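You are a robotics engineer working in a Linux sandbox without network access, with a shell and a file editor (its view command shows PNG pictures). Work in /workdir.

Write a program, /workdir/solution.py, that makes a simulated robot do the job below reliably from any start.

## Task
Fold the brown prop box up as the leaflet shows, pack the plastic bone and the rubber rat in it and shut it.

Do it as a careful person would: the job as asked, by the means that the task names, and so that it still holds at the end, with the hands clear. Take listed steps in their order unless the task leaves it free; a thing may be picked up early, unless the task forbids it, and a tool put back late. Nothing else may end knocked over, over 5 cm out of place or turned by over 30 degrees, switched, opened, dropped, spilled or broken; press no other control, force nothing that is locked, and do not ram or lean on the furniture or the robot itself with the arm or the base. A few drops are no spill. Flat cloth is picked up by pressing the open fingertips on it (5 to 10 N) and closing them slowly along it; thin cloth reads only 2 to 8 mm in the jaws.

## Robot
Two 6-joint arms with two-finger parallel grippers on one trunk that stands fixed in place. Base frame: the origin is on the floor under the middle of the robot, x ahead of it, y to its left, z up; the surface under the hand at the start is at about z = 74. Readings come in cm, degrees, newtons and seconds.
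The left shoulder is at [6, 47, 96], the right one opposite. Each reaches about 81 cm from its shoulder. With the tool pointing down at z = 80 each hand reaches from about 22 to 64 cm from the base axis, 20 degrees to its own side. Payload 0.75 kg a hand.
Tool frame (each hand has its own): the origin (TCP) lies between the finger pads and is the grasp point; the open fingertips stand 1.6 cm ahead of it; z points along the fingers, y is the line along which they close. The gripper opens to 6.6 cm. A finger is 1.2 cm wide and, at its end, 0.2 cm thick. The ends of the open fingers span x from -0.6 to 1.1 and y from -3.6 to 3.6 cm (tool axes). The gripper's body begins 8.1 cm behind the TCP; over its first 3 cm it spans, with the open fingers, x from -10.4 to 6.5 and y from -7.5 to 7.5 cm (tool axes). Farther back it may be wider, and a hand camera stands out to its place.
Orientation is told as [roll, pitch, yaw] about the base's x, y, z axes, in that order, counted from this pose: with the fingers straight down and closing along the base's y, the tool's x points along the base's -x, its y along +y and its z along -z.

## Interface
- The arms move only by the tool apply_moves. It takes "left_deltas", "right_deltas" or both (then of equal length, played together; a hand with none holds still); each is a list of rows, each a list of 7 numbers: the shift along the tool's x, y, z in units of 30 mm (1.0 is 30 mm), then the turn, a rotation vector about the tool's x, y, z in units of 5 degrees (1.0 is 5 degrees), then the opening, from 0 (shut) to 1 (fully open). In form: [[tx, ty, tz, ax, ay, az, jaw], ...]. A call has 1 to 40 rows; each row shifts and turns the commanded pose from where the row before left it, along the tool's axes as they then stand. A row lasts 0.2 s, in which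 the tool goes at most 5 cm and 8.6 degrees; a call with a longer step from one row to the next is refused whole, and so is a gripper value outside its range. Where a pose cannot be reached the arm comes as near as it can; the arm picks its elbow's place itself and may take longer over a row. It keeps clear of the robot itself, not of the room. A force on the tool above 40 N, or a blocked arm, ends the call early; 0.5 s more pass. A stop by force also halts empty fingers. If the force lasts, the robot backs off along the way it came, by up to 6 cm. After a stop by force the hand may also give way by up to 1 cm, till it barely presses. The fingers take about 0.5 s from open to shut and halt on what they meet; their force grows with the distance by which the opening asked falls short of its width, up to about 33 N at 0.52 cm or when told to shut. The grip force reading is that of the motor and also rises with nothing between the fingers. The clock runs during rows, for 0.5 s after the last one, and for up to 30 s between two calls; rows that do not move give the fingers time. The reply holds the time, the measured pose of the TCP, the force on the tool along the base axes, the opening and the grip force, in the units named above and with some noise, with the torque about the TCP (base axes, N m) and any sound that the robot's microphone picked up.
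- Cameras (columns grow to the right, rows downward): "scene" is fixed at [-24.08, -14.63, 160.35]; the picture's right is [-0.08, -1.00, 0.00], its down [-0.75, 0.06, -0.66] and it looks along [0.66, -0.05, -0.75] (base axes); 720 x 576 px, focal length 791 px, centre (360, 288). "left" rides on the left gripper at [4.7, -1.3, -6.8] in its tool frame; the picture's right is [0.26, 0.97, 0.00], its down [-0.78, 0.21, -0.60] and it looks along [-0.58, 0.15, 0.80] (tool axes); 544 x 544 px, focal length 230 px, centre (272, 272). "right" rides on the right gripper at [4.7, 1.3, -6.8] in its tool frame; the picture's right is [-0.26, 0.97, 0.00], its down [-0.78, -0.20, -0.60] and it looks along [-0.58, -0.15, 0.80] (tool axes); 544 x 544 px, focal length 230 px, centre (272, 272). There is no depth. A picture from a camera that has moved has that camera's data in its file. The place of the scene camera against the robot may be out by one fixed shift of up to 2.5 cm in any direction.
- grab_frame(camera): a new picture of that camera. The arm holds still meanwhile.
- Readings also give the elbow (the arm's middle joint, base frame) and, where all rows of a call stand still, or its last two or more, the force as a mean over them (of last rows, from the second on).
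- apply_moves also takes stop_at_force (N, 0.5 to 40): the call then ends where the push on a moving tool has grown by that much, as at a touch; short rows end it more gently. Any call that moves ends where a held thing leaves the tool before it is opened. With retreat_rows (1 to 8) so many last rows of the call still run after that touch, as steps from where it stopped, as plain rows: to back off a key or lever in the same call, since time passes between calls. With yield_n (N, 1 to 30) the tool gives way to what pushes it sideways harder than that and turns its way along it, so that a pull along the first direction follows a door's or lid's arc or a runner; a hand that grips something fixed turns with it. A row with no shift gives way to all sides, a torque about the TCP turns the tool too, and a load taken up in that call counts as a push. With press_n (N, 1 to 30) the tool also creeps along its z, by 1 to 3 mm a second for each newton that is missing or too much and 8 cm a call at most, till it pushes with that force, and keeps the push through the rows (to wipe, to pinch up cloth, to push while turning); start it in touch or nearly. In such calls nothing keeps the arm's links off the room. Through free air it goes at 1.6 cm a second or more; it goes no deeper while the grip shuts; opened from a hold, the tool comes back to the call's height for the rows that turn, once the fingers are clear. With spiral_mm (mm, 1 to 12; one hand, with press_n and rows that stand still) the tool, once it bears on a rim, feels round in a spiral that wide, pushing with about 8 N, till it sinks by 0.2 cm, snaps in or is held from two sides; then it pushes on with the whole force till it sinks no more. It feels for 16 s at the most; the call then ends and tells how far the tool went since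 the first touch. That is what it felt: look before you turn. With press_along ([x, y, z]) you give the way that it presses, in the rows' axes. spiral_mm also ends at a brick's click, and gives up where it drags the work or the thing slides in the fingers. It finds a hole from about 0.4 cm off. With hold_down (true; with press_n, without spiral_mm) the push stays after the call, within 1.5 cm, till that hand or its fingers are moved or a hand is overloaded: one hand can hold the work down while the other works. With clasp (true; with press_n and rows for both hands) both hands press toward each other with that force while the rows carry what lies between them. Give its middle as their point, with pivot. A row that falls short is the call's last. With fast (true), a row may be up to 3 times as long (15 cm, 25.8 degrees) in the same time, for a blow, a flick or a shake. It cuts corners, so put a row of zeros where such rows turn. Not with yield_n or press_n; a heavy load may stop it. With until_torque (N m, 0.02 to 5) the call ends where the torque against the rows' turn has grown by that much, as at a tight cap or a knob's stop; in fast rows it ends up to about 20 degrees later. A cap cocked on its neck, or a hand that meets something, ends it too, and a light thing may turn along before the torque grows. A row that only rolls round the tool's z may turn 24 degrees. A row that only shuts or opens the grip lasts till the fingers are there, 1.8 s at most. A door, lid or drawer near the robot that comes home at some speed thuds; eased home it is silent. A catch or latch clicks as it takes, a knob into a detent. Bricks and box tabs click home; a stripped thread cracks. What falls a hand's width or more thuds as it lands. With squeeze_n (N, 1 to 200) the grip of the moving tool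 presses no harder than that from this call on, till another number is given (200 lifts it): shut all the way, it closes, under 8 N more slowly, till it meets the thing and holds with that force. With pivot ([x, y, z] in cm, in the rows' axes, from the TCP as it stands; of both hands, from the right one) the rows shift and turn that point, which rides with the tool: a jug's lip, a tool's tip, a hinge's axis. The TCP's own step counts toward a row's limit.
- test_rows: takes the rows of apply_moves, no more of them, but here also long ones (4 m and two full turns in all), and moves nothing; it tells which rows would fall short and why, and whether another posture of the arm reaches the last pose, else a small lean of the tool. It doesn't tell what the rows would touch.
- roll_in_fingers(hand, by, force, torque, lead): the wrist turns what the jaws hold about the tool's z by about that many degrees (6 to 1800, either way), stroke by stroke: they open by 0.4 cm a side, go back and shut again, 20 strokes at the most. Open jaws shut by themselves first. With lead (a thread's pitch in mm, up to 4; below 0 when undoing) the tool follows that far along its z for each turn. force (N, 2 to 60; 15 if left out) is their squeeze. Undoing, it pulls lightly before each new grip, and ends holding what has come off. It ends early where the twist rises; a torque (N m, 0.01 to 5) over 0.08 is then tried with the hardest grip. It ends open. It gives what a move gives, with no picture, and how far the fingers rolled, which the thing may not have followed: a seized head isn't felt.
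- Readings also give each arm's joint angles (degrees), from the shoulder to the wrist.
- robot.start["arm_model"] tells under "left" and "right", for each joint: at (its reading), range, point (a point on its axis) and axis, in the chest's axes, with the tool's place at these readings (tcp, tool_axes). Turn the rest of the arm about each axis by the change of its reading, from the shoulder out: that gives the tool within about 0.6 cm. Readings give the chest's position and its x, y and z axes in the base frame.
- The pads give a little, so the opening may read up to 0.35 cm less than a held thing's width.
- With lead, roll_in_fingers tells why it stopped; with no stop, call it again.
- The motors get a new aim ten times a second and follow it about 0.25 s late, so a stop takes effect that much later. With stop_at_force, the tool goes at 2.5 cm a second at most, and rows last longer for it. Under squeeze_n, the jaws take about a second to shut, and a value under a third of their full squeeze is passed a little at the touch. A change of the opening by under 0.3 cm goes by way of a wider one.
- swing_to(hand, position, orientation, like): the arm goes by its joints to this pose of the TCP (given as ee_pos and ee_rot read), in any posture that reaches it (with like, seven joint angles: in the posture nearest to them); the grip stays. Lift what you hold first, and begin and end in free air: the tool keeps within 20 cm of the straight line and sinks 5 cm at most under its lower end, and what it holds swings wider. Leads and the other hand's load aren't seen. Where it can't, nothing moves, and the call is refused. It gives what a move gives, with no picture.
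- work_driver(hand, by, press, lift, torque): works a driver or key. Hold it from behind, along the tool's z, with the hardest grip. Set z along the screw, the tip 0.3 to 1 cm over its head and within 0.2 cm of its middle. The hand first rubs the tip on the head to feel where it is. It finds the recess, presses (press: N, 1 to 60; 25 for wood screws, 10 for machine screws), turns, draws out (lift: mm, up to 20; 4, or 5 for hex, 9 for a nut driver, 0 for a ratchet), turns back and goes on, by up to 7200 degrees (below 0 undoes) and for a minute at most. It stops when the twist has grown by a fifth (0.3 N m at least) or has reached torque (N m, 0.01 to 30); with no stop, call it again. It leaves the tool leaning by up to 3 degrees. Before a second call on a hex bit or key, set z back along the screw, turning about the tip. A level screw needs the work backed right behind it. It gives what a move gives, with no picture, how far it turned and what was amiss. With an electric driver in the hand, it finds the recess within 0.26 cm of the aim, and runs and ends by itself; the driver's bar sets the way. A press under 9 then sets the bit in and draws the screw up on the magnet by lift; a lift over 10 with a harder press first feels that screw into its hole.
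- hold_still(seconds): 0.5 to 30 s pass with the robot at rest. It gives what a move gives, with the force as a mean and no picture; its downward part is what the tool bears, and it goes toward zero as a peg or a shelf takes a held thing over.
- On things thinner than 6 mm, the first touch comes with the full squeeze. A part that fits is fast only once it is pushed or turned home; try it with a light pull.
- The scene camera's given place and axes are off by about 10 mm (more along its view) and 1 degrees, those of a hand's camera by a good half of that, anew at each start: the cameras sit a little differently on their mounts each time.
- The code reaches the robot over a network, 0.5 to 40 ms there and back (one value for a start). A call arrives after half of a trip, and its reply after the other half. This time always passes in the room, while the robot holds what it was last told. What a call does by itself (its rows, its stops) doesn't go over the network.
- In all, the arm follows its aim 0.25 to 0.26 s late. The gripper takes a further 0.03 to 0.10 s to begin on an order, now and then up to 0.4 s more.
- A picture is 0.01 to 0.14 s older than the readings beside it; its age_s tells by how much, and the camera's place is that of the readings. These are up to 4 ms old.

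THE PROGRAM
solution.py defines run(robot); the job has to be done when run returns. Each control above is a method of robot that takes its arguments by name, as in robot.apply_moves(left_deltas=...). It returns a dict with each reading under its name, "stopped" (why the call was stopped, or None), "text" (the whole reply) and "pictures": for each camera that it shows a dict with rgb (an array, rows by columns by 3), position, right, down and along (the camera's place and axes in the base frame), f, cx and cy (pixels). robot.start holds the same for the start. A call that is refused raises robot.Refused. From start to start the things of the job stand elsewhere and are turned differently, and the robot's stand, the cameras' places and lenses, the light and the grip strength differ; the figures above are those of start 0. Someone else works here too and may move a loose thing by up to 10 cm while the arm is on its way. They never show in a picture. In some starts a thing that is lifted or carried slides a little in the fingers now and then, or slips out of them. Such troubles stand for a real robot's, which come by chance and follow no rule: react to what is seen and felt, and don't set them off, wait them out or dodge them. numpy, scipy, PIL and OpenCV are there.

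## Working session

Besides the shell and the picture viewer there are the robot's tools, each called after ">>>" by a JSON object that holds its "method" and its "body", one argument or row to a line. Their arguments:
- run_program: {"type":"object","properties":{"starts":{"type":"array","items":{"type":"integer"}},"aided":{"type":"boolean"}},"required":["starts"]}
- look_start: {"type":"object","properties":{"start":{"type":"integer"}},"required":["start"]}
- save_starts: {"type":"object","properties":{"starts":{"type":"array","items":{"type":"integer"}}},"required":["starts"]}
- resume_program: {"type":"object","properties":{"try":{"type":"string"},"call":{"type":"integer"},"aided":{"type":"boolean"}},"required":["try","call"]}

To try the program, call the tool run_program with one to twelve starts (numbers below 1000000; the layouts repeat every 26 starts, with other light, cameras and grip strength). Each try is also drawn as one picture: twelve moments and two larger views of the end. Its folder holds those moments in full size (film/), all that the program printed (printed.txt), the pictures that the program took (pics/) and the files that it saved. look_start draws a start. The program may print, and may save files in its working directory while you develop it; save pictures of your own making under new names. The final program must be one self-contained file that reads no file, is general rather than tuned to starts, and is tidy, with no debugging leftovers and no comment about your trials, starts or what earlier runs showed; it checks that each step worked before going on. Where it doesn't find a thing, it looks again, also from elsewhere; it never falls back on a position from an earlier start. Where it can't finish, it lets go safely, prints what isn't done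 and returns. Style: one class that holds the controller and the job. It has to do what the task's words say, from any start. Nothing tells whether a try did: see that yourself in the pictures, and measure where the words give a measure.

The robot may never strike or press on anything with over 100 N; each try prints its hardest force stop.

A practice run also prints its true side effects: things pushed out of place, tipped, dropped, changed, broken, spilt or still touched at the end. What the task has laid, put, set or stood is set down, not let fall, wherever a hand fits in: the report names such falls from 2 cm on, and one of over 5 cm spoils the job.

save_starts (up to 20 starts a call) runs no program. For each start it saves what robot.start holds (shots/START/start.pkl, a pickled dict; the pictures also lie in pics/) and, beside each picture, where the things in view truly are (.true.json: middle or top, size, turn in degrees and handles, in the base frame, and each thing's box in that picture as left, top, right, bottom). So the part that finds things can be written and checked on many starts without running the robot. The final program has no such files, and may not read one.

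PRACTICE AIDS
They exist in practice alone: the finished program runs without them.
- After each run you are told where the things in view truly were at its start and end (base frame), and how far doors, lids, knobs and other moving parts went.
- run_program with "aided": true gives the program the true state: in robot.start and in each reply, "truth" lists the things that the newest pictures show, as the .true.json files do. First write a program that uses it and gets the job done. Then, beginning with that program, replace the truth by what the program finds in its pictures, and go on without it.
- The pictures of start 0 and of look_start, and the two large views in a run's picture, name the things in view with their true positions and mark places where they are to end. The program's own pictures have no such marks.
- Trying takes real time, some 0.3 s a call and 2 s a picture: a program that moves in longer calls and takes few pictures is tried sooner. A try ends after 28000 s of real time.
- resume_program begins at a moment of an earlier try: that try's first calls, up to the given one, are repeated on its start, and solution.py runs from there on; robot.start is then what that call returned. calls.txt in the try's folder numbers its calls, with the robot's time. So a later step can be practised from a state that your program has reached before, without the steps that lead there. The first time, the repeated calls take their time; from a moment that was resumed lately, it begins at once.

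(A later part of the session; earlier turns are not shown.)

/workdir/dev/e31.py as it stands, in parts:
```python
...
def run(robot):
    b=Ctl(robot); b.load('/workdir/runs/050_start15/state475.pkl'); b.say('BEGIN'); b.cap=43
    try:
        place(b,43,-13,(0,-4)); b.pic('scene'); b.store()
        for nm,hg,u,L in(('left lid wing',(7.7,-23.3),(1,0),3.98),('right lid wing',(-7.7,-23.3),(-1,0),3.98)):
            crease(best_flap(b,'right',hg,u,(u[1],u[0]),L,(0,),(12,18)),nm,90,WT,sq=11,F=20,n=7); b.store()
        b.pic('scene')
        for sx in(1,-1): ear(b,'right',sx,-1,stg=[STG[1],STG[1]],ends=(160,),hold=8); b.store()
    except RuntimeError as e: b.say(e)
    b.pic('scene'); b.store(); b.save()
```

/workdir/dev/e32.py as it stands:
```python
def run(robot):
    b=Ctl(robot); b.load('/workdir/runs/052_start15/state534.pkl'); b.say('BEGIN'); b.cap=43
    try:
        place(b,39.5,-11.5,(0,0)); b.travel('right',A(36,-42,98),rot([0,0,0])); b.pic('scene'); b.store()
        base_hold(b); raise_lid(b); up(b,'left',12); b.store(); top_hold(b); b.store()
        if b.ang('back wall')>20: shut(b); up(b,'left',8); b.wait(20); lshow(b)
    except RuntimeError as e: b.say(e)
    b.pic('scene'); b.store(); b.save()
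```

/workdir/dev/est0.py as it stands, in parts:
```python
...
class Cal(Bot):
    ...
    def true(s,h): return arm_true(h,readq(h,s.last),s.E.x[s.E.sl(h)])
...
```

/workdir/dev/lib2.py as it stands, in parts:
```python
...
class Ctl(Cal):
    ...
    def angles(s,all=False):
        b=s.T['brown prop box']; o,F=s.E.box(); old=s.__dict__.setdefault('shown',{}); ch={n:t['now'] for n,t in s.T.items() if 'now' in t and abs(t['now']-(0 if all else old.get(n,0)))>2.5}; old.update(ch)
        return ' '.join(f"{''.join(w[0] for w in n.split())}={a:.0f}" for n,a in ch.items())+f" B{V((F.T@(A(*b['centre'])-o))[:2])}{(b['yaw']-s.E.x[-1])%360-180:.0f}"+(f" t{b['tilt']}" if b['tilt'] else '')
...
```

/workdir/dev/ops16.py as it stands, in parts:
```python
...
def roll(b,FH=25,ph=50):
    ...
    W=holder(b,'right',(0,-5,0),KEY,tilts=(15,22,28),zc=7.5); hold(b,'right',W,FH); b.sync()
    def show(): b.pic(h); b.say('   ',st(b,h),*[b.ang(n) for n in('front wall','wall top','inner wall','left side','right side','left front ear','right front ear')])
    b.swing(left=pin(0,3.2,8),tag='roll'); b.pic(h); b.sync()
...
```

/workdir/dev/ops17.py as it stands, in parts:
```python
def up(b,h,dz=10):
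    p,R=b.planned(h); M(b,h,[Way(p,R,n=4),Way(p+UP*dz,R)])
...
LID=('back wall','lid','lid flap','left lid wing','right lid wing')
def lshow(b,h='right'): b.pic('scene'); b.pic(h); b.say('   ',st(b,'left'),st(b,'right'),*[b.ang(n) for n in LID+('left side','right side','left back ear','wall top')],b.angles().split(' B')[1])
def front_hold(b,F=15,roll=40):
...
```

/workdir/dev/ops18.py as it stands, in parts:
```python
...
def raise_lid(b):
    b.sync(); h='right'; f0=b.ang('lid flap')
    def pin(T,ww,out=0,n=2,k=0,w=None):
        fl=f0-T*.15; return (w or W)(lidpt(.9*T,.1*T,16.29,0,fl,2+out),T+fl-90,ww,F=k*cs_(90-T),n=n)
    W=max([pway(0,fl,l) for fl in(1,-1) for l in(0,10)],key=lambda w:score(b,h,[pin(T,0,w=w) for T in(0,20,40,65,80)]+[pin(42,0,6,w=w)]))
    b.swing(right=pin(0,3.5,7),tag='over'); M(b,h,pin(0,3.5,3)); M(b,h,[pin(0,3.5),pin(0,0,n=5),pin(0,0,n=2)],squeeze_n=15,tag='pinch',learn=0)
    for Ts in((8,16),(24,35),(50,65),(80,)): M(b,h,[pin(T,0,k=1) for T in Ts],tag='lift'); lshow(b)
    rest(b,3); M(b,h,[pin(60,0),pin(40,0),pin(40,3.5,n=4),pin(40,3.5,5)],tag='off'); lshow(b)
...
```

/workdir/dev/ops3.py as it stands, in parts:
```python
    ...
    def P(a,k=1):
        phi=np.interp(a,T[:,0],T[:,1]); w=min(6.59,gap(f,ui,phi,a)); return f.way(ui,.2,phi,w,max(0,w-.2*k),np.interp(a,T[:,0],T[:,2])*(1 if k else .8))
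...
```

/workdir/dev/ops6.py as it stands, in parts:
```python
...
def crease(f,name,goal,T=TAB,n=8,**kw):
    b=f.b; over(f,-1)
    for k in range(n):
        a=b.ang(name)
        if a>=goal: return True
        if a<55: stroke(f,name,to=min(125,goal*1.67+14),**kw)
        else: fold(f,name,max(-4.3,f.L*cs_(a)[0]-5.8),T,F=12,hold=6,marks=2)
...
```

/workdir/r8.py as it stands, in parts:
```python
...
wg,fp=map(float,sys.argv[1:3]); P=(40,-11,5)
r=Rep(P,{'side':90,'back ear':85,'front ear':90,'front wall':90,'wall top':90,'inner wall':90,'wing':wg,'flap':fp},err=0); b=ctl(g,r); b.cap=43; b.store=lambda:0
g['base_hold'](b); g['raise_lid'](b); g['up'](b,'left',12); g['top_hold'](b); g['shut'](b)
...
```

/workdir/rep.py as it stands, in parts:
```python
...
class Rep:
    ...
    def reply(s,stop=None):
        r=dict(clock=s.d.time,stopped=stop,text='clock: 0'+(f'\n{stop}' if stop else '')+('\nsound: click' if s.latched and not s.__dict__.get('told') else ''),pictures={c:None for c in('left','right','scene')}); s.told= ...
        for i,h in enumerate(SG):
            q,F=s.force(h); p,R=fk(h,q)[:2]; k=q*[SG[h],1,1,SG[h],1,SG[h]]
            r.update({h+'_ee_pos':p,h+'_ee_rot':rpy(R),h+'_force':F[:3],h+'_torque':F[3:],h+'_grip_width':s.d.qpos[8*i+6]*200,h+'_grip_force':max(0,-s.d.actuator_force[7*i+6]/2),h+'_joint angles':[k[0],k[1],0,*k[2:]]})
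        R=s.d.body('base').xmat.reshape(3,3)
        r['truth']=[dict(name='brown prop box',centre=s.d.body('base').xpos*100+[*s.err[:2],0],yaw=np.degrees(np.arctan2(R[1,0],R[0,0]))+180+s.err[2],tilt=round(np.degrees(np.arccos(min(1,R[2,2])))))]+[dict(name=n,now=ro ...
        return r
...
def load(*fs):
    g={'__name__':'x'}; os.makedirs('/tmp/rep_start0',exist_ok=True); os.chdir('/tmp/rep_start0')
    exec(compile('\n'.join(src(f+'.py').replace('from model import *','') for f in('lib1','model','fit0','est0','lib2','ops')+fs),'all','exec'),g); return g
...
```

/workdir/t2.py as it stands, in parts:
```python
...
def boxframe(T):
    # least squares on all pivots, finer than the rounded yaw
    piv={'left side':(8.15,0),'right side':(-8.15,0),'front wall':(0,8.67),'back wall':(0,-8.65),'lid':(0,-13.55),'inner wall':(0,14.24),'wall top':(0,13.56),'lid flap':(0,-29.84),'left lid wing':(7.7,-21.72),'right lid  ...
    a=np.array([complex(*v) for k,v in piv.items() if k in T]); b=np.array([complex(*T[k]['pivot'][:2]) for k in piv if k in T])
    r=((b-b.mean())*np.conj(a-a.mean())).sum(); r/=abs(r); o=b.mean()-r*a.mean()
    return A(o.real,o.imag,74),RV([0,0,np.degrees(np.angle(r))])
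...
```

View /workdir/v/maps.png

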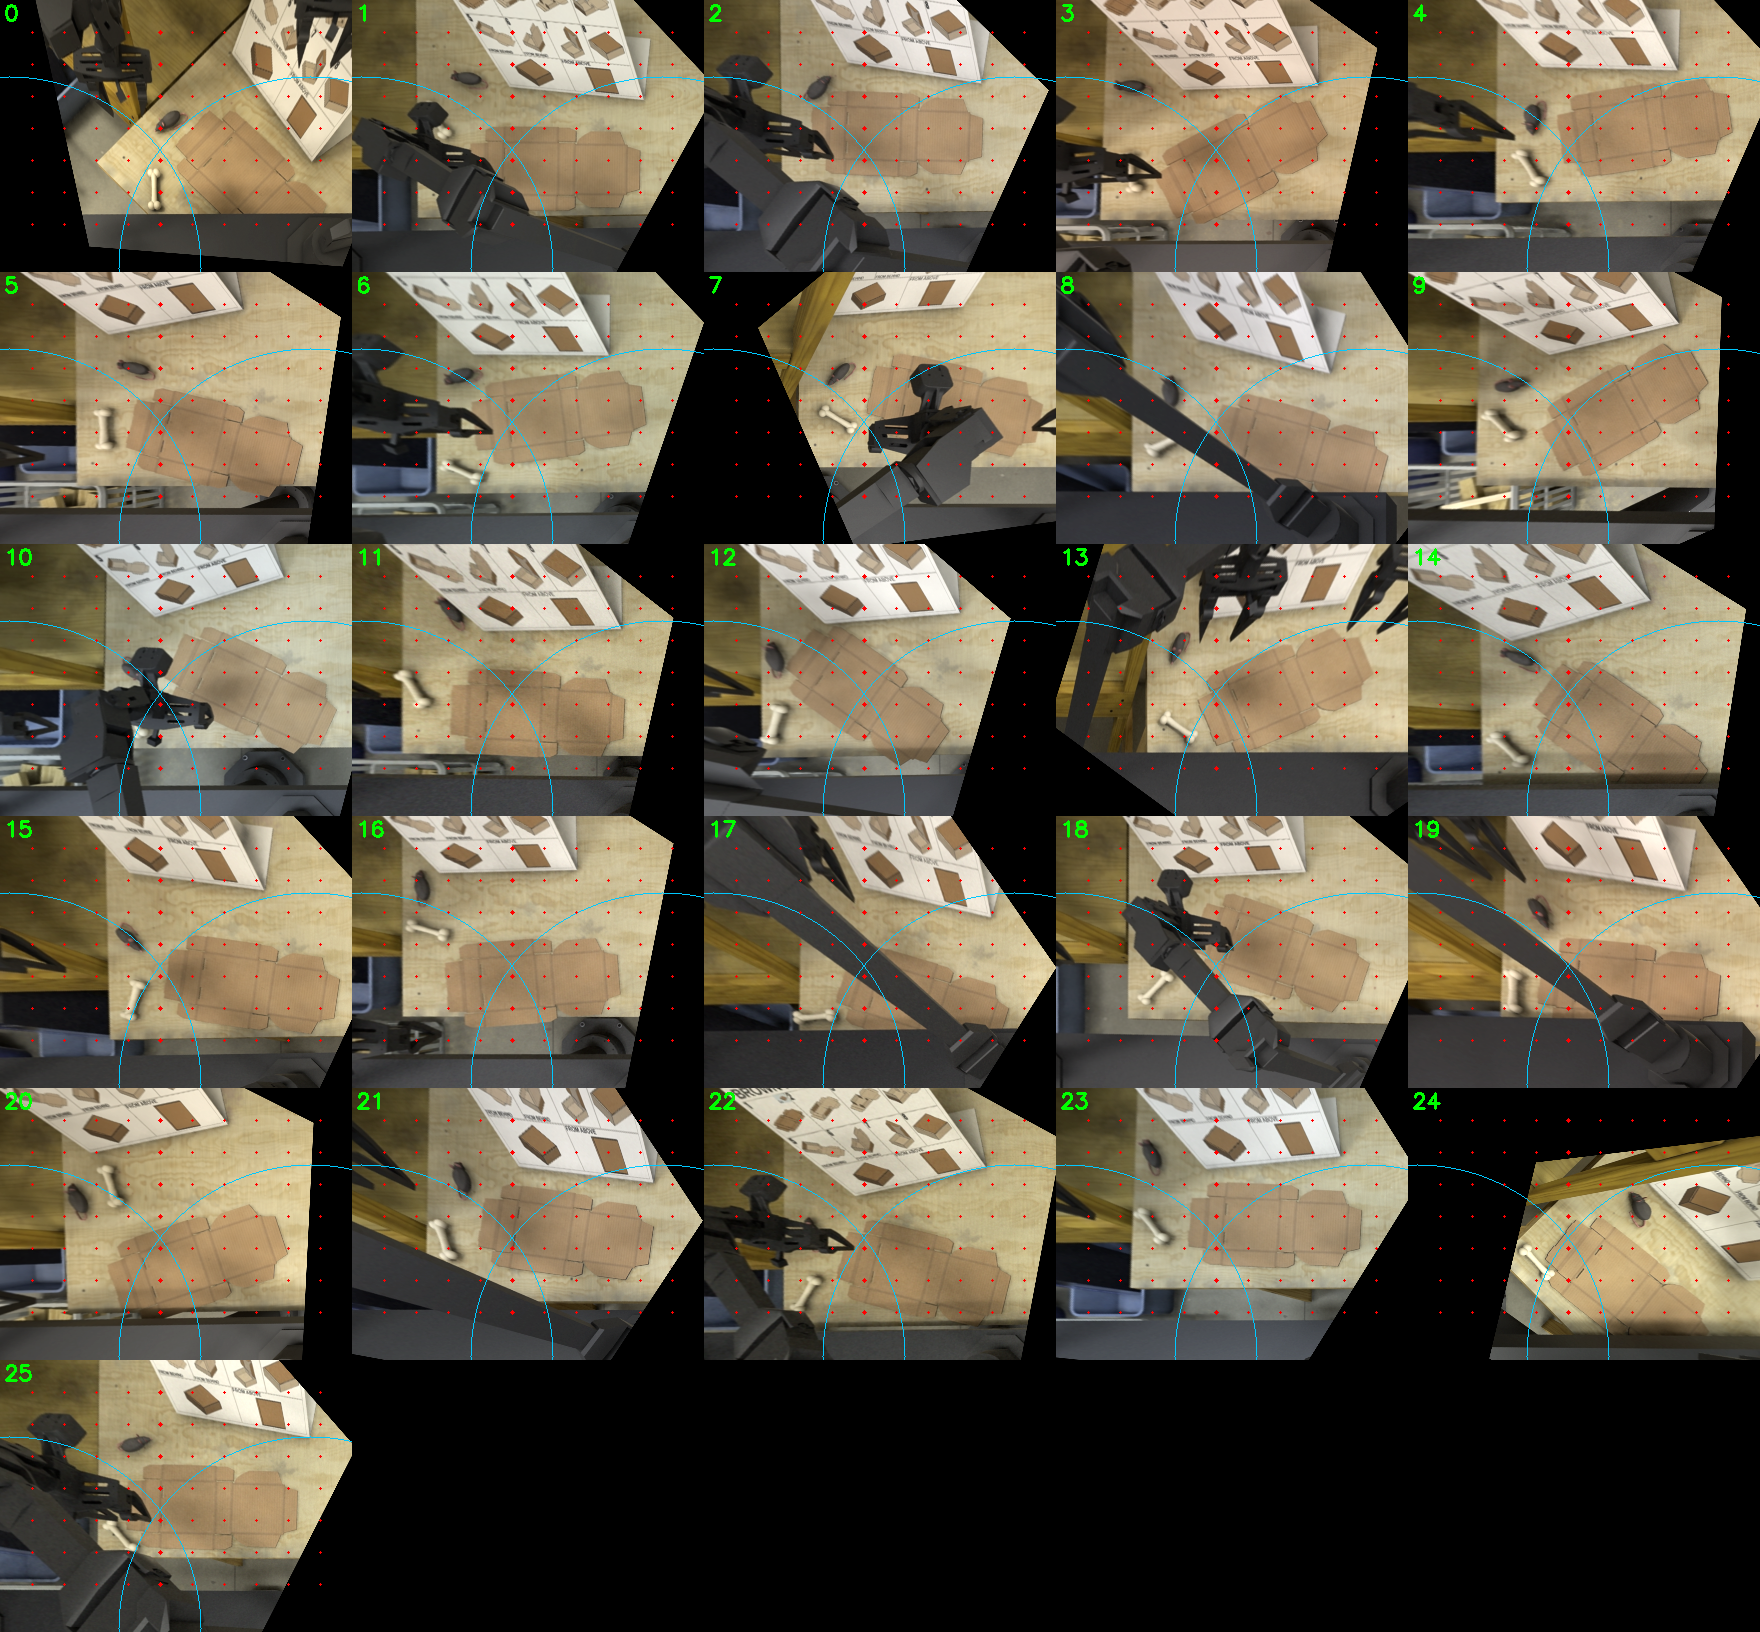

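View /workdir/v/a.png

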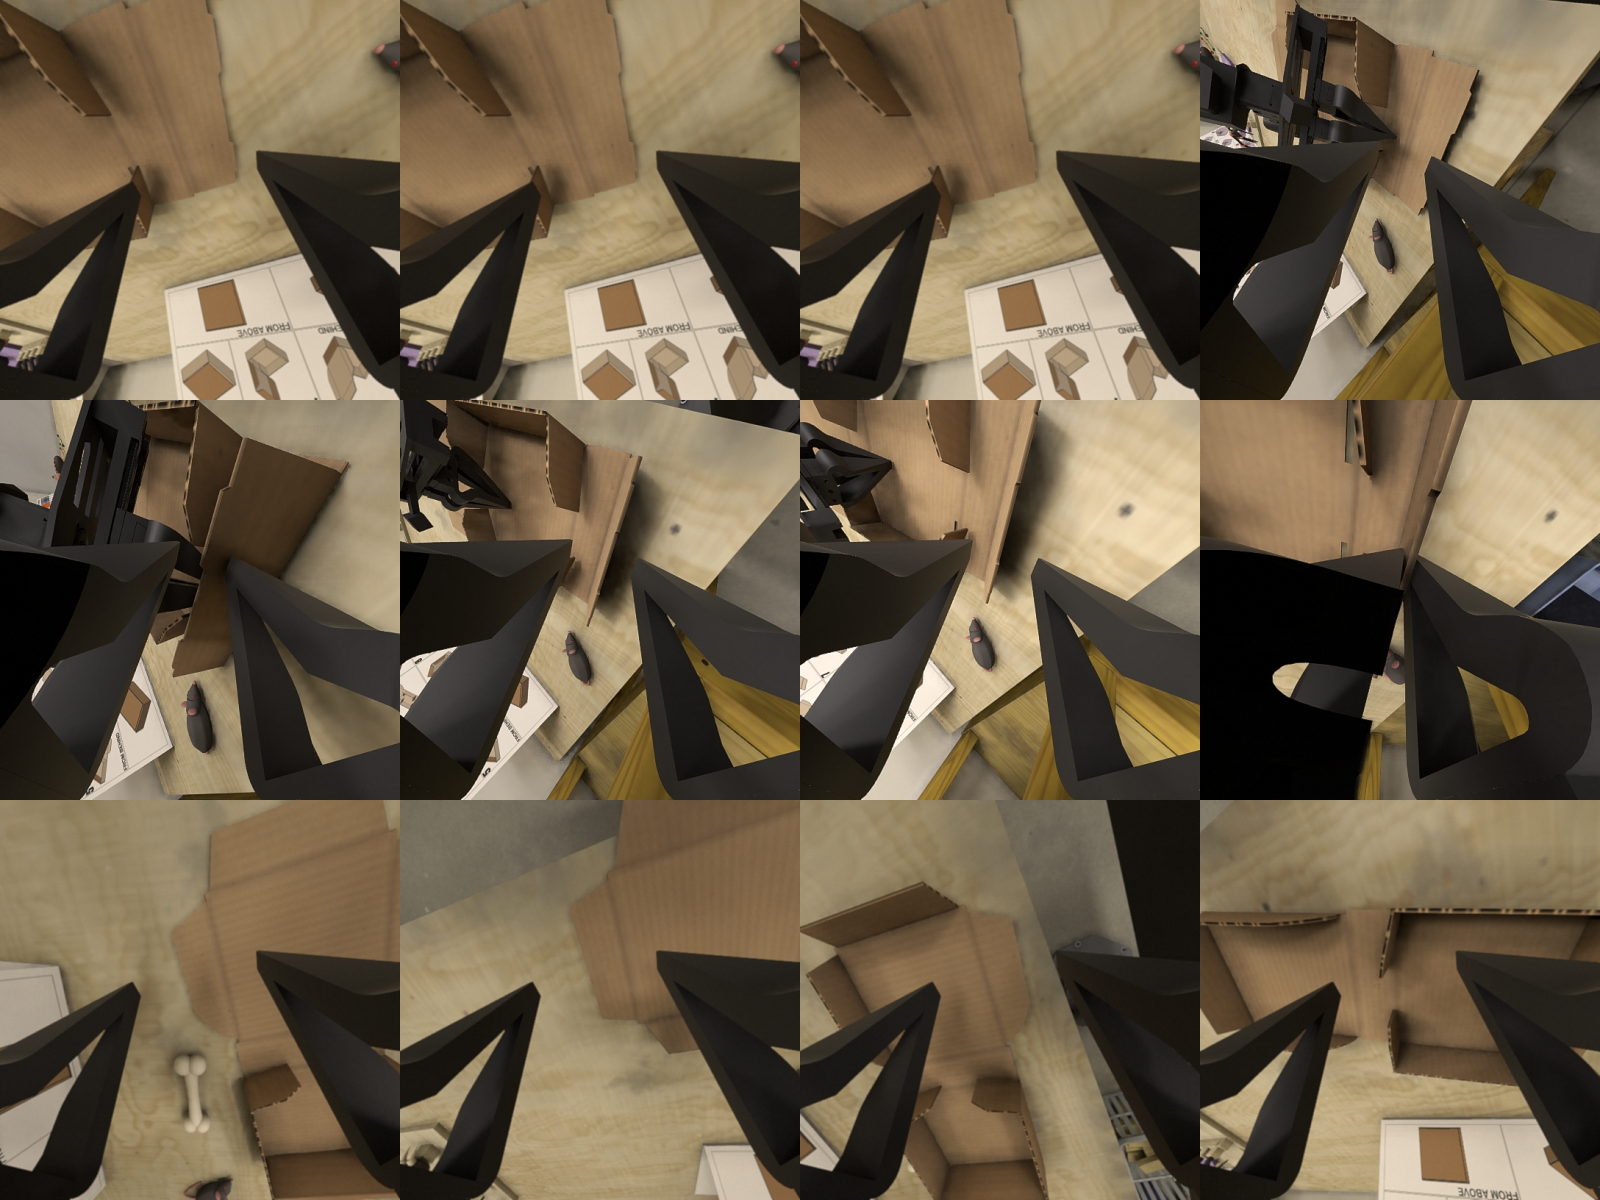

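```bash
cd /workdir; cat maps.py; python3 -c "
import json;print(json.dumps(json.load(open('shots/15/'+[f for f in __import__('os').listdir('shots/15') if 'scene' in f and 'true' in f][0])))[:2500])" 2>/dev/null || ls shots/15 pics | head -20; ls runs | tail -45 | tr '\n' ' '
```

```text
import cv2, numpy as np, json, pickle
S=3.2; W,H=int(110*S),int(85*S)   # y from 50 to -60 (left to right), x from 90 to 5
def px(x,y): return (int((50-y)*S),int((90-x)*S))
tiles=[]
for i in range(26):
    p=pickle.load(open(f'shots/{i}/start.pkl','rb'))['pictures']['scene']
    K=np.array([[p['f'],0,p['cx']-.5],[0,p['f'],p['cy']-.5],[0,0,1]]); Rc=np.array([p['right'],p['down'],p['along']])
    Hm=K@Rc@np.array([[0,-1/S,0],[-1/S,0,0],np.array([90,50,74])-p['position']]).T
    im=cv2.warpPerspective(cv2.GaussianBlur(p['rgb'],(0,0),.8),Hm,(W,H),flags=cv2.INTER_LINEAR|cv2.WARP_INVERSE_MAP)[...,::-1].copy()
    im=(im*(200/np.percentile(im,92))).clip(0,255).astype(np.uint8)
    for sy in (47,-47): cv2.circle(im,px(6,sy),int(60*S),(255,200,0),1)
    for x in range(20,90,10):
        for y in range(-50,50,10): cv2.circle(im,px(x,y),2 if y==0 else 1,(0,0,255),-1)
    cv2.putText(im,str(i),(4,20),0,.7,(0,255,0),2)
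    tiles.append(im)
tiles+= [tiles[0]*0]*4
cv2.imwrite('v/maps.png',np.vstack([np.hstack(tiles[r*5:r*5+5]) for r in range(6)]))
pics:

shots/15:
pics
start.pkl
018_start67 018_start93 019_start15 020_start15 020_start41 020_start67 020_start93 021_start15 022_start15 023_start15 024_start15 025_start15 026_start15 027_start15 028_start15 029_start15 030_start15 031_start15 032_start15 033_start15 034_start15 035_start15 036_start15 036_start41 036_start67 036_start93 037_start15 038_start15 039_start15 040_start15 041_start15 042_start15 043_start15 043_start27 044_start15 045_start15 046_start15 047_start15 048_start15 049_start15 050_start15 051_start15 052_start15 053_start15 054_start15 
```

```bash
mkdir -p /workdir/fin; cd /workdir; cat > fin/a_geom.py <<'EOF'
"""Fold a flat mailer box, pack a bone and a rat in it and shut it, with two arms.

Lengths are in cm, angles in degrees, forces in N.  The box frame has its origin under the
middle of the base; +Y points to the rolled front wall, -Y to the lid, and +Z is up.
"""
import re
from dataclasses import dataclass, replace
from itertools import product

import cv2
import numpy as np
from scipy.spatial.transform import Rotation


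# ---------------------------------------------------------------- small geometry

def vec(*values):
    return np.array(values, float)


def unit(v):
    v = np.asarray(v, float)
    return v / np.maximum(np.linalg.norm(v, axis=-1, keepdims=True), 1e-12)


def cross(a, b):
    a, b = np.asarray(a, float), np.asarray(b, float)
    return a[..., [1, 2, 0]] * b[..., [2, 0, 1]] - a[..., [2, 0, 1]] * b[..., [1, 2, 0]]


def sin(deg):
    return np.sin(np.radians(deg))


def cos(deg):
    return np.cos(np.radians(deg))


def atan2(y, x):
    return np.degrees(np.arctan2(y, x))


def polar(deg):
    return vec(cos(deg), sin(deg))


def wrap(deg, period=360):
    return (deg + period / 2) % period - period / 2


def turn(rotvec):
    return cv2.Rodrigues(np.radians(np.array(rotvec, float)))[0]


def rotvec(matrix):
    return np.degrees(Rotation.from_matrix(matrix).as_rotvec())


def about(axis, deg):
    """Rotation matrices about the x, y or z axis (0, 1, 2) for any array of angles."""
    c, s, i, j = cos(deg), sin(deg), (axis + 1) % 3, (axis + 2) % 3
    m = np.zeros(np.shape(deg) + (3, 3))
    m[..., axis, axis] = 1
    m[..., i, i], m[..., i, j], m[..., j, i], m[..., j, j] = c, -s, s, c
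    return m


def aim(z, y):
    """Tool axes with the fingers along z, closing as nearly as possible along y."""
    z = unit(z)
    y = unit(y - z * (z @ y))
    return np.array([cross(y, z), y, z]).T


def lean(azimuth, tilt):
    """The downward direction, tilted towards an azimuth."""
    return vec(*(sin(tilt) * polar(azimuth)), -cos(tilt))


UP = vec(0, 0, 1)
TABLE_Z = 74.0


# ---------------------------------------------------------------- the arms

HANDS = ('left', 'right')
SIDE = {'left': -1, 'right': 1}
SHOULDER = {'left': vec(6, 47, 96.01), 'right': vec(6, -47, 96.01)}
UPPER_ARM, FOREARM, HAND, ELBOW_ZERO = 30.59, 30.0, 19.97, 78.69
JOINT_RANGE = np.array([[-175, 175], [-104, 70], [2, 178], [-175, 175], [-105, 126], [-175, 175.]])
DOWN = np.diag([-1., 1, -1])
FLANGE = np.array([[0, 0, 1], [0, 1, 0], [-1, 0, 0.]])
OPEN = 6.59
TIP = vec(.25, 0, 1.65)
STIFFNESS = vec(1.4, 4.2, 5, .8, 1.2, .17)      # N m per degree of each joint
FRICTION = vec(.15, 1.14, .4, .15, .28, .17)    # degrees by which each joint trails
ARM_ERROR = vec(1, 1, 1, 1.5, 2.5, 1.5, *[.5] * 3, *[.6] * 3, .08, .15, 1, 1, *[.3] * 8, *[.15] * 6)


def forward(hand, q):
    """TCP, tool axes, joint axes and a point on each joint axis."""
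    base = turn((0, 0, q[0]))
    fore = base @ turn((0, q[1] + q[2] - 90, 0))
    rolled = fore @ turn((q[3], 0, 0))
    bent = rolled @ turn((0, q[4], 0))
    tool = bent @ turn((q[5], 0, 0)) @ FLANGE
    shoulder = SHOULDER[hand]
    elbow = shoulder + UPPER_ARM * base @ vec(cos(q[1] - ELBOW_ZERO), 0, -sin(q[1] - ELBOW_ZERO))
    wrist = elbow + FOREARM * fore[:, 0]
    axes = np.array([UP, base[:, 1], base[:, 1], fore[:, 0], rolled[:, 1], bent[:, 0]])
    return wrist + HAND * tool[:, 2], tool, axes, np.array([shoulder, shoulder, elbow, wrist, wrist, wrist])


def inverse(hand, tcp, tool):
    """Joint angles, elbow and shoulder-to-wrist distance for any array of poses."""
    d = tcp - HAND * tool[..., 2] - SHOULDER[hand]
    reach = np.linalg.norm(d, axis=-1)
    r = np.clip(reach, 5, UPPER_ARM + FOREARM - .01)
    rise = np.degrees(np.arcsin(d[..., 2] / np.maximum(reach, 1e-6))
                      + np.arccos((UPPER_ARM ** 2 + r * r - FOREARM ** 2) / (2 * UPPER_ARM * r)))
    bend = np.degrees(np.arccos((r * r - UPPER_ARM ** 2 - FOREARM ** 2) / (2 * UPPER_ARM * FOREARM)))
    yaw = atan2(d[..., 1], d[..., 0])
    m = np.swapaxes(about(2, yaw) @ about(1, bend - rise), -1, -2) @ tool @ FLANGE.T
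    q = np.stack([yaw, ELBOW_ZERO - rise, bend + 90 - ELBOW_ZERO, atan2(m[..., 1, 0], -m[..., 2, 0]),
                  np.degrees(np.arccos(np.clip(m[..., 0, 0], -1, 1))), atan2(m[..., 0, 1], m[..., 0, 2])], -1)
    elbow = SHOULDER[hand] + UPPER_ARM * np.stack([cos(rise) * cos(yaw), cos(rise) * sin(yaw), sin(rise)], -1)
    return q, elbow, reach


def joints_for(hand, tcp, tool, near=None):
    """Joint angles for one pose (the wrist posture nearest to `near`), or None out of reach."""
    q, _, reach = inverse(hand, tcp, tool)
    if reach > UPPER_ARM + FOREARM - .02:
        return None
    if near is None:
        return q
    flipped = q * [1, 1, 1, 1, -1, 1] + [0, 0, 0, 180, 0, 180]
    return min((near + wrap(x - near) for x in (q, flipped)), key=lambda x: abs(x - near).sum())


def joint_margin(q):
    return np.minimum(q - JOINT_RANGE[:, 0], JOINT_RANGE[:, 1] - q).min(-1)


def read_pose(hand, reply):
    tool = Rotation.from_euler('xyz', reply[hand + '_ee_rot'], degrees=True).as_matrix() @ DOWN
    return np.array(reply[hand + '_ee_pos'], float), tool


def read_joints(hand, reply):
    s = SIDE[hand]
    coarse = np.array(reply[hand + '_joint angles'])[[0, 1, 3, 4, 5, 6]] * [s, 1, 1, s, 1, s]
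    fine = joints_for(hand, *read_pose(hand, reply), coarse)
    return coarse if fine is None or abs(fine - coarse).max() > 3 else fine


def gravity_torque(tcp, tool, axes, points):
    """Torque of the arm's own weight on joints 2 to 5."""
    centres = np.array([points[1] + 21 * unit(points[2] - points[1]), (points[2] + points[3]) / 2,
                        points[3] - 4 * axes[3], tcp - 11.5 * tool[:, 2]])
    carried = np.array([[.8, .32, .41, .72], [0, .32, .41, .72], [0, 0, .41, .72], [0, 0, 0, .72]])
    arms = (carried[..., None] * (centres - points[1:5, None])).sum(1)
    return .0981 * (axes[1:5] * cross(arms, -UP)).sum(1)


def true_pose(hand, q, error):
    """Where the tool really is at motor angles q, and how that depends on the arm's errors.

    The errors: 6 joint offsets, 6 of the camera's mount, 4 sags under load, 8 tilts of axes, 6 lengths.
    """
    tcp, tool, axes, points = forward(hand, q + error[:6])
    load = gravity_torque(tcp, tool, axes, points) - [8, 3.4, 0, 0]
    upper = unit(points[2] - points[1])

    def screws(directions, through):
        return np.vstack([np.radians(cross(directions, tcp - through).T), directions.T])

    normals = cross([axes[0], upper, axes[2], axes[3], axes[4]], axes[[1, 1, 3, 4, 5]])
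    joints = screws(axes, points)
    tilts = screws(np.array([[1, 0, 0], [0, 1, 0], normals[0], upper, *normals[1:]]), points[[0, 0, 1, 2, 2, 2, 3, 3]])
    lengths = np.vstack([np.array([*np.eye(3), upper, axes[3], axes[1]]).T, np.zeros((3, 6))])
    jacobian = np.hstack([joints, np.zeros((6, 6)), joints[:, 1:5] * load, tilts, lengths])
    change = jacobian[:, 12:] @ error[12:]
    return tcp + change[:3], turn(change[3:]) @ tool, jacobian


# ---------------------------------------------------------------- the box

def mirrored(outline):
    return [(-x, y) for x, y in outline][::-1]


SIDE_WALL = [(8.15, -8.32), (13.05, -8.32), (13.05, 8.33), (8.15, 8.33)]
FRONT_EAR = [(8.42, 8.33), (12.92, 8.33), (12.92, 11.9), (11.9, 14.28), (8.42, 14.28)]
BACK_EAR = [(8.42, -8.32), (8.42, -14.0), (11.9, -14.0), (12.92, -12.0), (12.92, -8.32)]
WING = [(7.7, -14.3), (7.7, -29.3), (11.68, -27.75), (11.68, -18.85), (10.25, -16.5), (8.75, -14.9)]
# name: (parent, a point on the crease, the crease's axis, outline in the flat blank)
PANELS = {
    'base': (None, (0, 0), (1, 0), [(-8.15, -8.65), (8.15, -8.65), (8.15, 8.67), (-8.15, 8.67)]),
    'left side': ('base', (8.15, 0), (0, -1), SIDE_WALL),
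    'right side': ('base', (-8.15, 0), (0, 1), mirrored(SIDE_WALL)),
    'left front ear': ('left side', (0, 8.33), (1, 0), FRONT_EAR),
    'right front ear': ('right side', (0, 8.33), (1, 0), mirrored(FRONT_EAR)),
    'left back ear': ('left side', (0, -8.32), (-1, 0), BACK_EAR),
    'right back ear': ('right side', (0, -8.32), (-1, 0), mirrored(BACK_EAR)),
    'front wall': ('base', (0, 8.67), (1, 0), [(-8.15, 8.67), (8.15, 8.67), (8.15, 13.56), (-8.15, 13.56)]),
    'wall top': ('front wall', (0, 13.56), (1, 0), [(-7.85, 13.56), (7.85, 13.56), (7.85, 14.24), (-7.85, 14.24)]),
    'inner wall': ('wall top', (0, 14.24), (1, 0), [(-7.85, 14.24), (7.85, 14.24), (7.66, 18.82), (-7.66, 18.82)]),
    'back wall': ('base', (0, -8.65), (-1, 0), [(-8.15, -13.55), (8.15, -13.55), (8.15, -8.65), (-8.15, -8.65)]),
    'lid': ('back wall', (0, -13.55), (-1, 0), [(-7.7, -29.84), (7.7, -29.84), (7.7, -13.55), (-7.7, -13.55)]),
    'left lid wing': ('lid', (7.7, 0), (0, -1), WING),
    'right lid wing': ('lid', (-7.7, 0), (0, 1), mirrored(WING)),
    'lid flap': ('lid', (0, -29.84), (-1, 0), [(-5.95, -33.95), (5.95, -33.95), (6.96, -29.84), (-6.96, -29.84)]),
}
NAMES = list(PANELS)
INDEX = {name: i for i, name in enumerate(NAMES)}
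HALF_CARD = .15
TABS = (2.85, 6.1, .28)     # the inner wall's tabs: from |x|, to |x|, how far they stand out


def fold_vector(angles):
    return np.array([angles.get(name, 0.) for name in NAMES])


def panel_frames(folds):
    """Axes and origin of each panel's middle plane, for one fold angle per panel."""
    axes, origins = np.tile(np.eye(3), (len(NAMES), 1, 1)), np.tile(HALF_CARD * UP, (len(NAMES), 1))
    for i, (parent, pivot, axis, _) in enumerate(PANELS.values()):
        if parent:
            k, pivot, fold = INDEX[parent], vec(*pivot, 0), turn(vec(*axis, 0) * folds[i])
            axes[i], origins[i] = axes[k] @ fold, origins[k] + axes[k] @ (pivot - fold @ pivot)
    return axes, origins


def panel_point(name, point, angles):
    axes, origins = panel_frames(fold_vector(angles))
    return np.asarray(point) @ axes[INDEX[name]].T + origins[INDEX[name]]


def half_planes(outline):
    """Rows (nx, ny, c) with nx x + ny y + c <= 0 inside a convex outline; always six of them."""
    a = np.array(outline)
    along = unit(np.roll(a, -1, 0) - a)
    normal = np.c_[along[:, 1], -along[:, 0]]
    rows = np.c_[normal, -(normal * a).sum(1)]
    return rows[np.arange(6) % len(rows)]


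BOUNDS = np.array([half_planes(panel[3]) for panel in PANELS.values()])


def moved_by(name):
    """The creases that move a panel: its own and those of its parents."""
    return [] if name == 'base' else [INDEX[name]] + moved_by(PANELS[name][0])


MOVED_BY = np.array([[i in moved_by(name) for i in range(len(NAMES))] for name in NAMES])


def outline_samples(step=.45):
    """Points along all edges: position, outward normal, panel, and whether the edge is the panel's own crease."""
    rows = []
    for i, (name, (parent, _, _, outline)) in enumerate(PANELS.items()):
        for a, b in zip(np.array(outline), np.roll(outline, -1, 0)):
            length, along = np.linalg.norm(b - a), unit(b - a)
            normal = vec(along[1], -along[0])
            for s in np.arange(.3, length - .25, step):
                p = a + s * along
                beyond = [NAMES[k] for k in np.flatnonzero((BOUNDS @ vec(*(p + .05 * normal), 1)).max(1) < 0)]
                if beyond and parent not in beyond or beyond and name == 'inner wall':
                    continue
                if name == 'inner wall' and normal[1] > .9 and TABS[0] < abs(p[0]) < TABS[1]:
                    p = p + TABS[2] * normal
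                rows.append([*p, 0, *normal, 0, i, bool(beyond)])
    rows = np.array(rows)
    return rows[:, :3], rows[:, 3:6], rows[:, 6].astype(int), rows[:, 7] > 0


EDGE_POINT, EDGE_NORMAL, EDGE_PANEL, EDGE_CREASE = outline_samples()


def surface_samples(name, step):
    """Points all over a panel, its rim included, in the flat blank."""
    outline = np.array(PANELS[name][3])
    low, high = outline.min(0), outline.max(0)
    grid = np.mgrid[low[0]:high[0]:step, low[1]:high[1]:step].reshape(2, -1).T
    inside = (np.c_[grid, np.ones(len(grid))] @ BOUNDS[INDEX[name]].T).max(1) < 0
    rim = [np.linspace(a, b, int(np.linalg.norm(b - a) / step) + 2) for a, b in zip(outline, np.roll(outline, 1, 0))]
    points = np.vstack([grid[inside]] + rim)
    return np.c_[points, np.zeros(len(points))]
EOF
cat > tv0.py <<'EOF'
exec(open('fin/a_geom.py').read())
import pickle,glob
np.set_printoptions(precision=2,suppress=True,linewidth=170)
print(len(EDGE_POINT))
for i in range(26):
    d=pickle.load(open(f'shots/{i}/start.pkl','rb')); p=d['pictures']['scene']
    import json
    T=json.load(open(glob.glob(f'shots/{i}/pics/*scene*.true.json')[0])); T=T if isinstance(T,list) else T.get('things',T)
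    if i==0: print(str(T)[:1500])
    b=[t for t in T if t['name']=='brown prop box'][0]
    F=about(2,b['yaw']+180); o=vec(*b['centre'][:2],74)
    def col(P):
        Q=(P@F.T+o-p['position'])@np.array([p['right'],p['down'],p['along']]).T; uv=(Q[:,:2]/Q[:,2:]*p['f']+[p['cx'],p['cy']]).astype(int)
        uv=uv[(uv>0).all(1)&(uv<[720,576]).all(1)]; c=cv2.GaussianBlur(p['rgb'].astype(np.float32),(0,0),1)[uv[:,1],uv[:,0]]+1; c=c[c.mean(1)>70]
        f=np.c_[np.log(c[:,0]/c[:,1]),np.log(c[:,1]/c[:,2]),c.mean(1)]
        return np.median(f,0), (np.percentile(f,84,0)-np.percentile(f,16,0))[:2]/2
    g=np.mgrid[-6:6:.5,-28:15:.5,0:1].reshape(3,-1).T; g2=np.mgrid[15:19:.5,-28:15:.5,0:1].reshape(3,-1).T
    try: print(i,*col(g),'|',*col(g2))
    except Exception as e: print(i,e)
for r in sorted(glob.glob('runs/0[2-5]*/log.pkl')):
    L=pickle.load(open(r,'rb')); print(r[5:-8],len(L),end='; ')
EOF
python3 tv0.py
```

```text
761
[{'name': 'brown prop box', 'centre': [36.4, -23.6, 74.1], 'size': [16.3, 17.3, 0.3], 'yaw': 136.0, 'tilt': 0, 'foot_top_z': [74.0, 74.3], 'box': [302, 305, 480, 452]}, {'name': 'plastic bone', 'centre': [29.9, 1.7, 75.2], 'size': [12.4, 4.0, 2.4], 'yaw': 1.0, 'tilt': 0, 'foot_top_z': [74.0, 76.4], 'box': [177, 381, 212, 470]}, {'name': 'brown prop box inside', 'top': [36.3, -23.8, 74.3], 'size': [13.6, 13.6], 'yaw': 136.0}, {'name': 'rubber rat', 'centre': [51.1, -3.4, 75.3], 'size': [11.1, 4.6, 2.7], 'yaw': 125.0, 'tilt': 0, 'foot_top_z': [73.9, 76.6], 'box': [203, 278, 277, 315]}, {'name': 'brown prop box right front ear', 'centre': [36.7, -8.2, 74.1], 'handles': [[38.5, -6.9, 74.1]], 'moves': 'turns', 'axis': [0.72, -0.7, 0.0], 'pivot': [34.6, -10.2, 74.1], 'now': -0.0, 'shut_open': [90.0, 0.0], 'box': [252, 357, 302, 402]}, {'name': 'brown prop box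 left back ear', 'centre': [36.4, -39.0, 74.1], 'handles': [[34.2, -39.8, 74.1]], 'moves': 'turns', 'axis': [-0.72, 0.7, 0.0], 'pivot': [38.3, -37.1, 74.1], 'now': 0.0, 'shut_open': [90.0, 0.0], 'box': [480, 344, 529, 387]}, {'name': 'brown prop box inner wall', 'centre': [48.0, -11.7, 74.1], 'handles': [[49.2, -10.5, 74.1]], 'moves': 'turns', 'axis': [0.72, -0.7, 0.0], 'pivot': [46.4, -13.4, 74.1], 'now': 0.0, 'shut_open': [90.0, 0.0], 'box': [250, 273, 348, 355]}, {'name': 'brown prop box wall top', 'centre': [46.1, -13.7, 74.1], 'moves': 'turns', 'axis': [0.72, -0.7, 0.0], 'pivot': [45.9, -13.9, 74.1], 'now': -0.0, 'shut_ope
0 [  0.22   0.39 117.22] [0.01 0.01] | [  0.12   0.37 125.08] [0.01 0.03]
1 [  0.17   0.31 105.88] [0.   0.01] | [  0.07   0.25 134.43] [0.01 0.02]
2 [  0.18   0.27 119.67] [0.01 0.01] | [  0.08   0.23 135.41] [0.01 0.03]
3 [  0.25   0.34 108.79] [0.01 0.01] | [  0.14   0.28 129.1 ] [0.02 0.04]
4 [  0.2    0.31 106.01] [0.01 0.01] | [  0.09   0.25 121.47] [0.03 0.1 ]
5 [  0.21   0.3  100.23] [0.   0.01] | [  0.09   0.24 129.85] [0.01 0.02]
6 [  0.14   0.27 107.22] [0.   0.01] | [  0.03   0.22 113.02] [0.03 0.11]
7 [  0.19   0.3  117.48] [0.01 0.01] | [  0.08   0.26 147.4 ] [0.02 0.03]
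8 [ 0.17  0.23 94.78] [0.   0.01] | [  0.05   0.16 127.93] [0.01 0.03]
9 [  0.2    0.3  105.98] [0.01 0.01] | [  0.09   0.25 118.9 ] [0.02 0.02]
10 [  0.11   0.23 129.71] [0.01 0.01] | [  0.02   0.15 170.26] [0.01 0.03]
11 [ 0.19  0.32 76.28] [0.01 0.01] | [ 0.08  0.27 91.5 ] [0.02 0.03]
12 [  0.17   0.26 107.  ] [0.   0.01] | [  0.05   0.2  133.58] [0.01 0.02]
13 [  0.19   0.3  118.21] [0.01 0.01] | [  0.08   0.24 142.18] [0.01 0.03]
14 [ 0.16  0.26 96.99] [0.01 0.01] | [  0.05   0.21 135.57] [0.02 0.03]
15 [  0.2    0.33 116.51] [0.01 0.01] | [  0.09   0.28 146.12] [0.02 0.04]
16 [ 0.19  0.29 97.4 ] [0.01 0.01] | [  0.07   0.24 128.07] [0.01 0.03]
17 [  0.19   0.3  102.57] [0.01 0.02] | [  0.08   0.25 133.7 ] [0.02 0.03]
18 [  0.18   0.3  126.82] [0.01 0.01] | [  0.08   0.23 167.06] [0.05 0.05]
19 [  0.22   0.3  104.52] [0.   0.01] | [  0.11   0.26 126.55] [0.05 0.03]
20 [  0.2    0.34 109.96] [0.   0.01] | [  0.09   0.3  133.31] [0.02 0.03]
21 [ 0.17  0.27 98.06] [0.01 0.01] | [  0.07   0.23 113.22] [0.01 0.02]
22 [  0.19   0.35 102.14] [0.01 0.01] | [  0.08   0.3  132.13] [0.02 0.03]
23 [  0.14   0.24 111.58] [0.   0.01] | [  0.03   0.19 130.32] [0.02 0.08]
24 [  0.16   0.33 124.6 ] [0.01 0.01] | [  0.06   0.29 145.9 ] [0.01 0.03]
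25 [  0.18   0.32 115.09] [0.01 0.01] | [  0.08   0.28 142.83] [0.01 0.02]
020_start15 15; 020_start41 11; 020_start67 11; 020_start93 11; 021_start15 7; 022_start15 5; 023_start15 14; 024_start15 13; 025_start15 4; 026_start15 8; 027_start15 7; 028_start15 4; 029_start15 4; 030_start15 4; 031_start15 9; 032_start15 13; 033_start15 21; 034_start15 13; 035_start15 12; 036_start15 22; 036_start41 23; 036_start67 22; 036_start93 23; 037_start15 20; 038_start15 14; 039_start15 19; 040_start15 21; 041_start15 9; 042_start15 18; 044_start15 19; 045_start15 19; 046_start15 12; 047_start15 11; 048_start15 12; 049_start15 9; 050_start15 8; 051_start15 7; 052_start15 25; 053_start15 33; 054_start15 15; 
```

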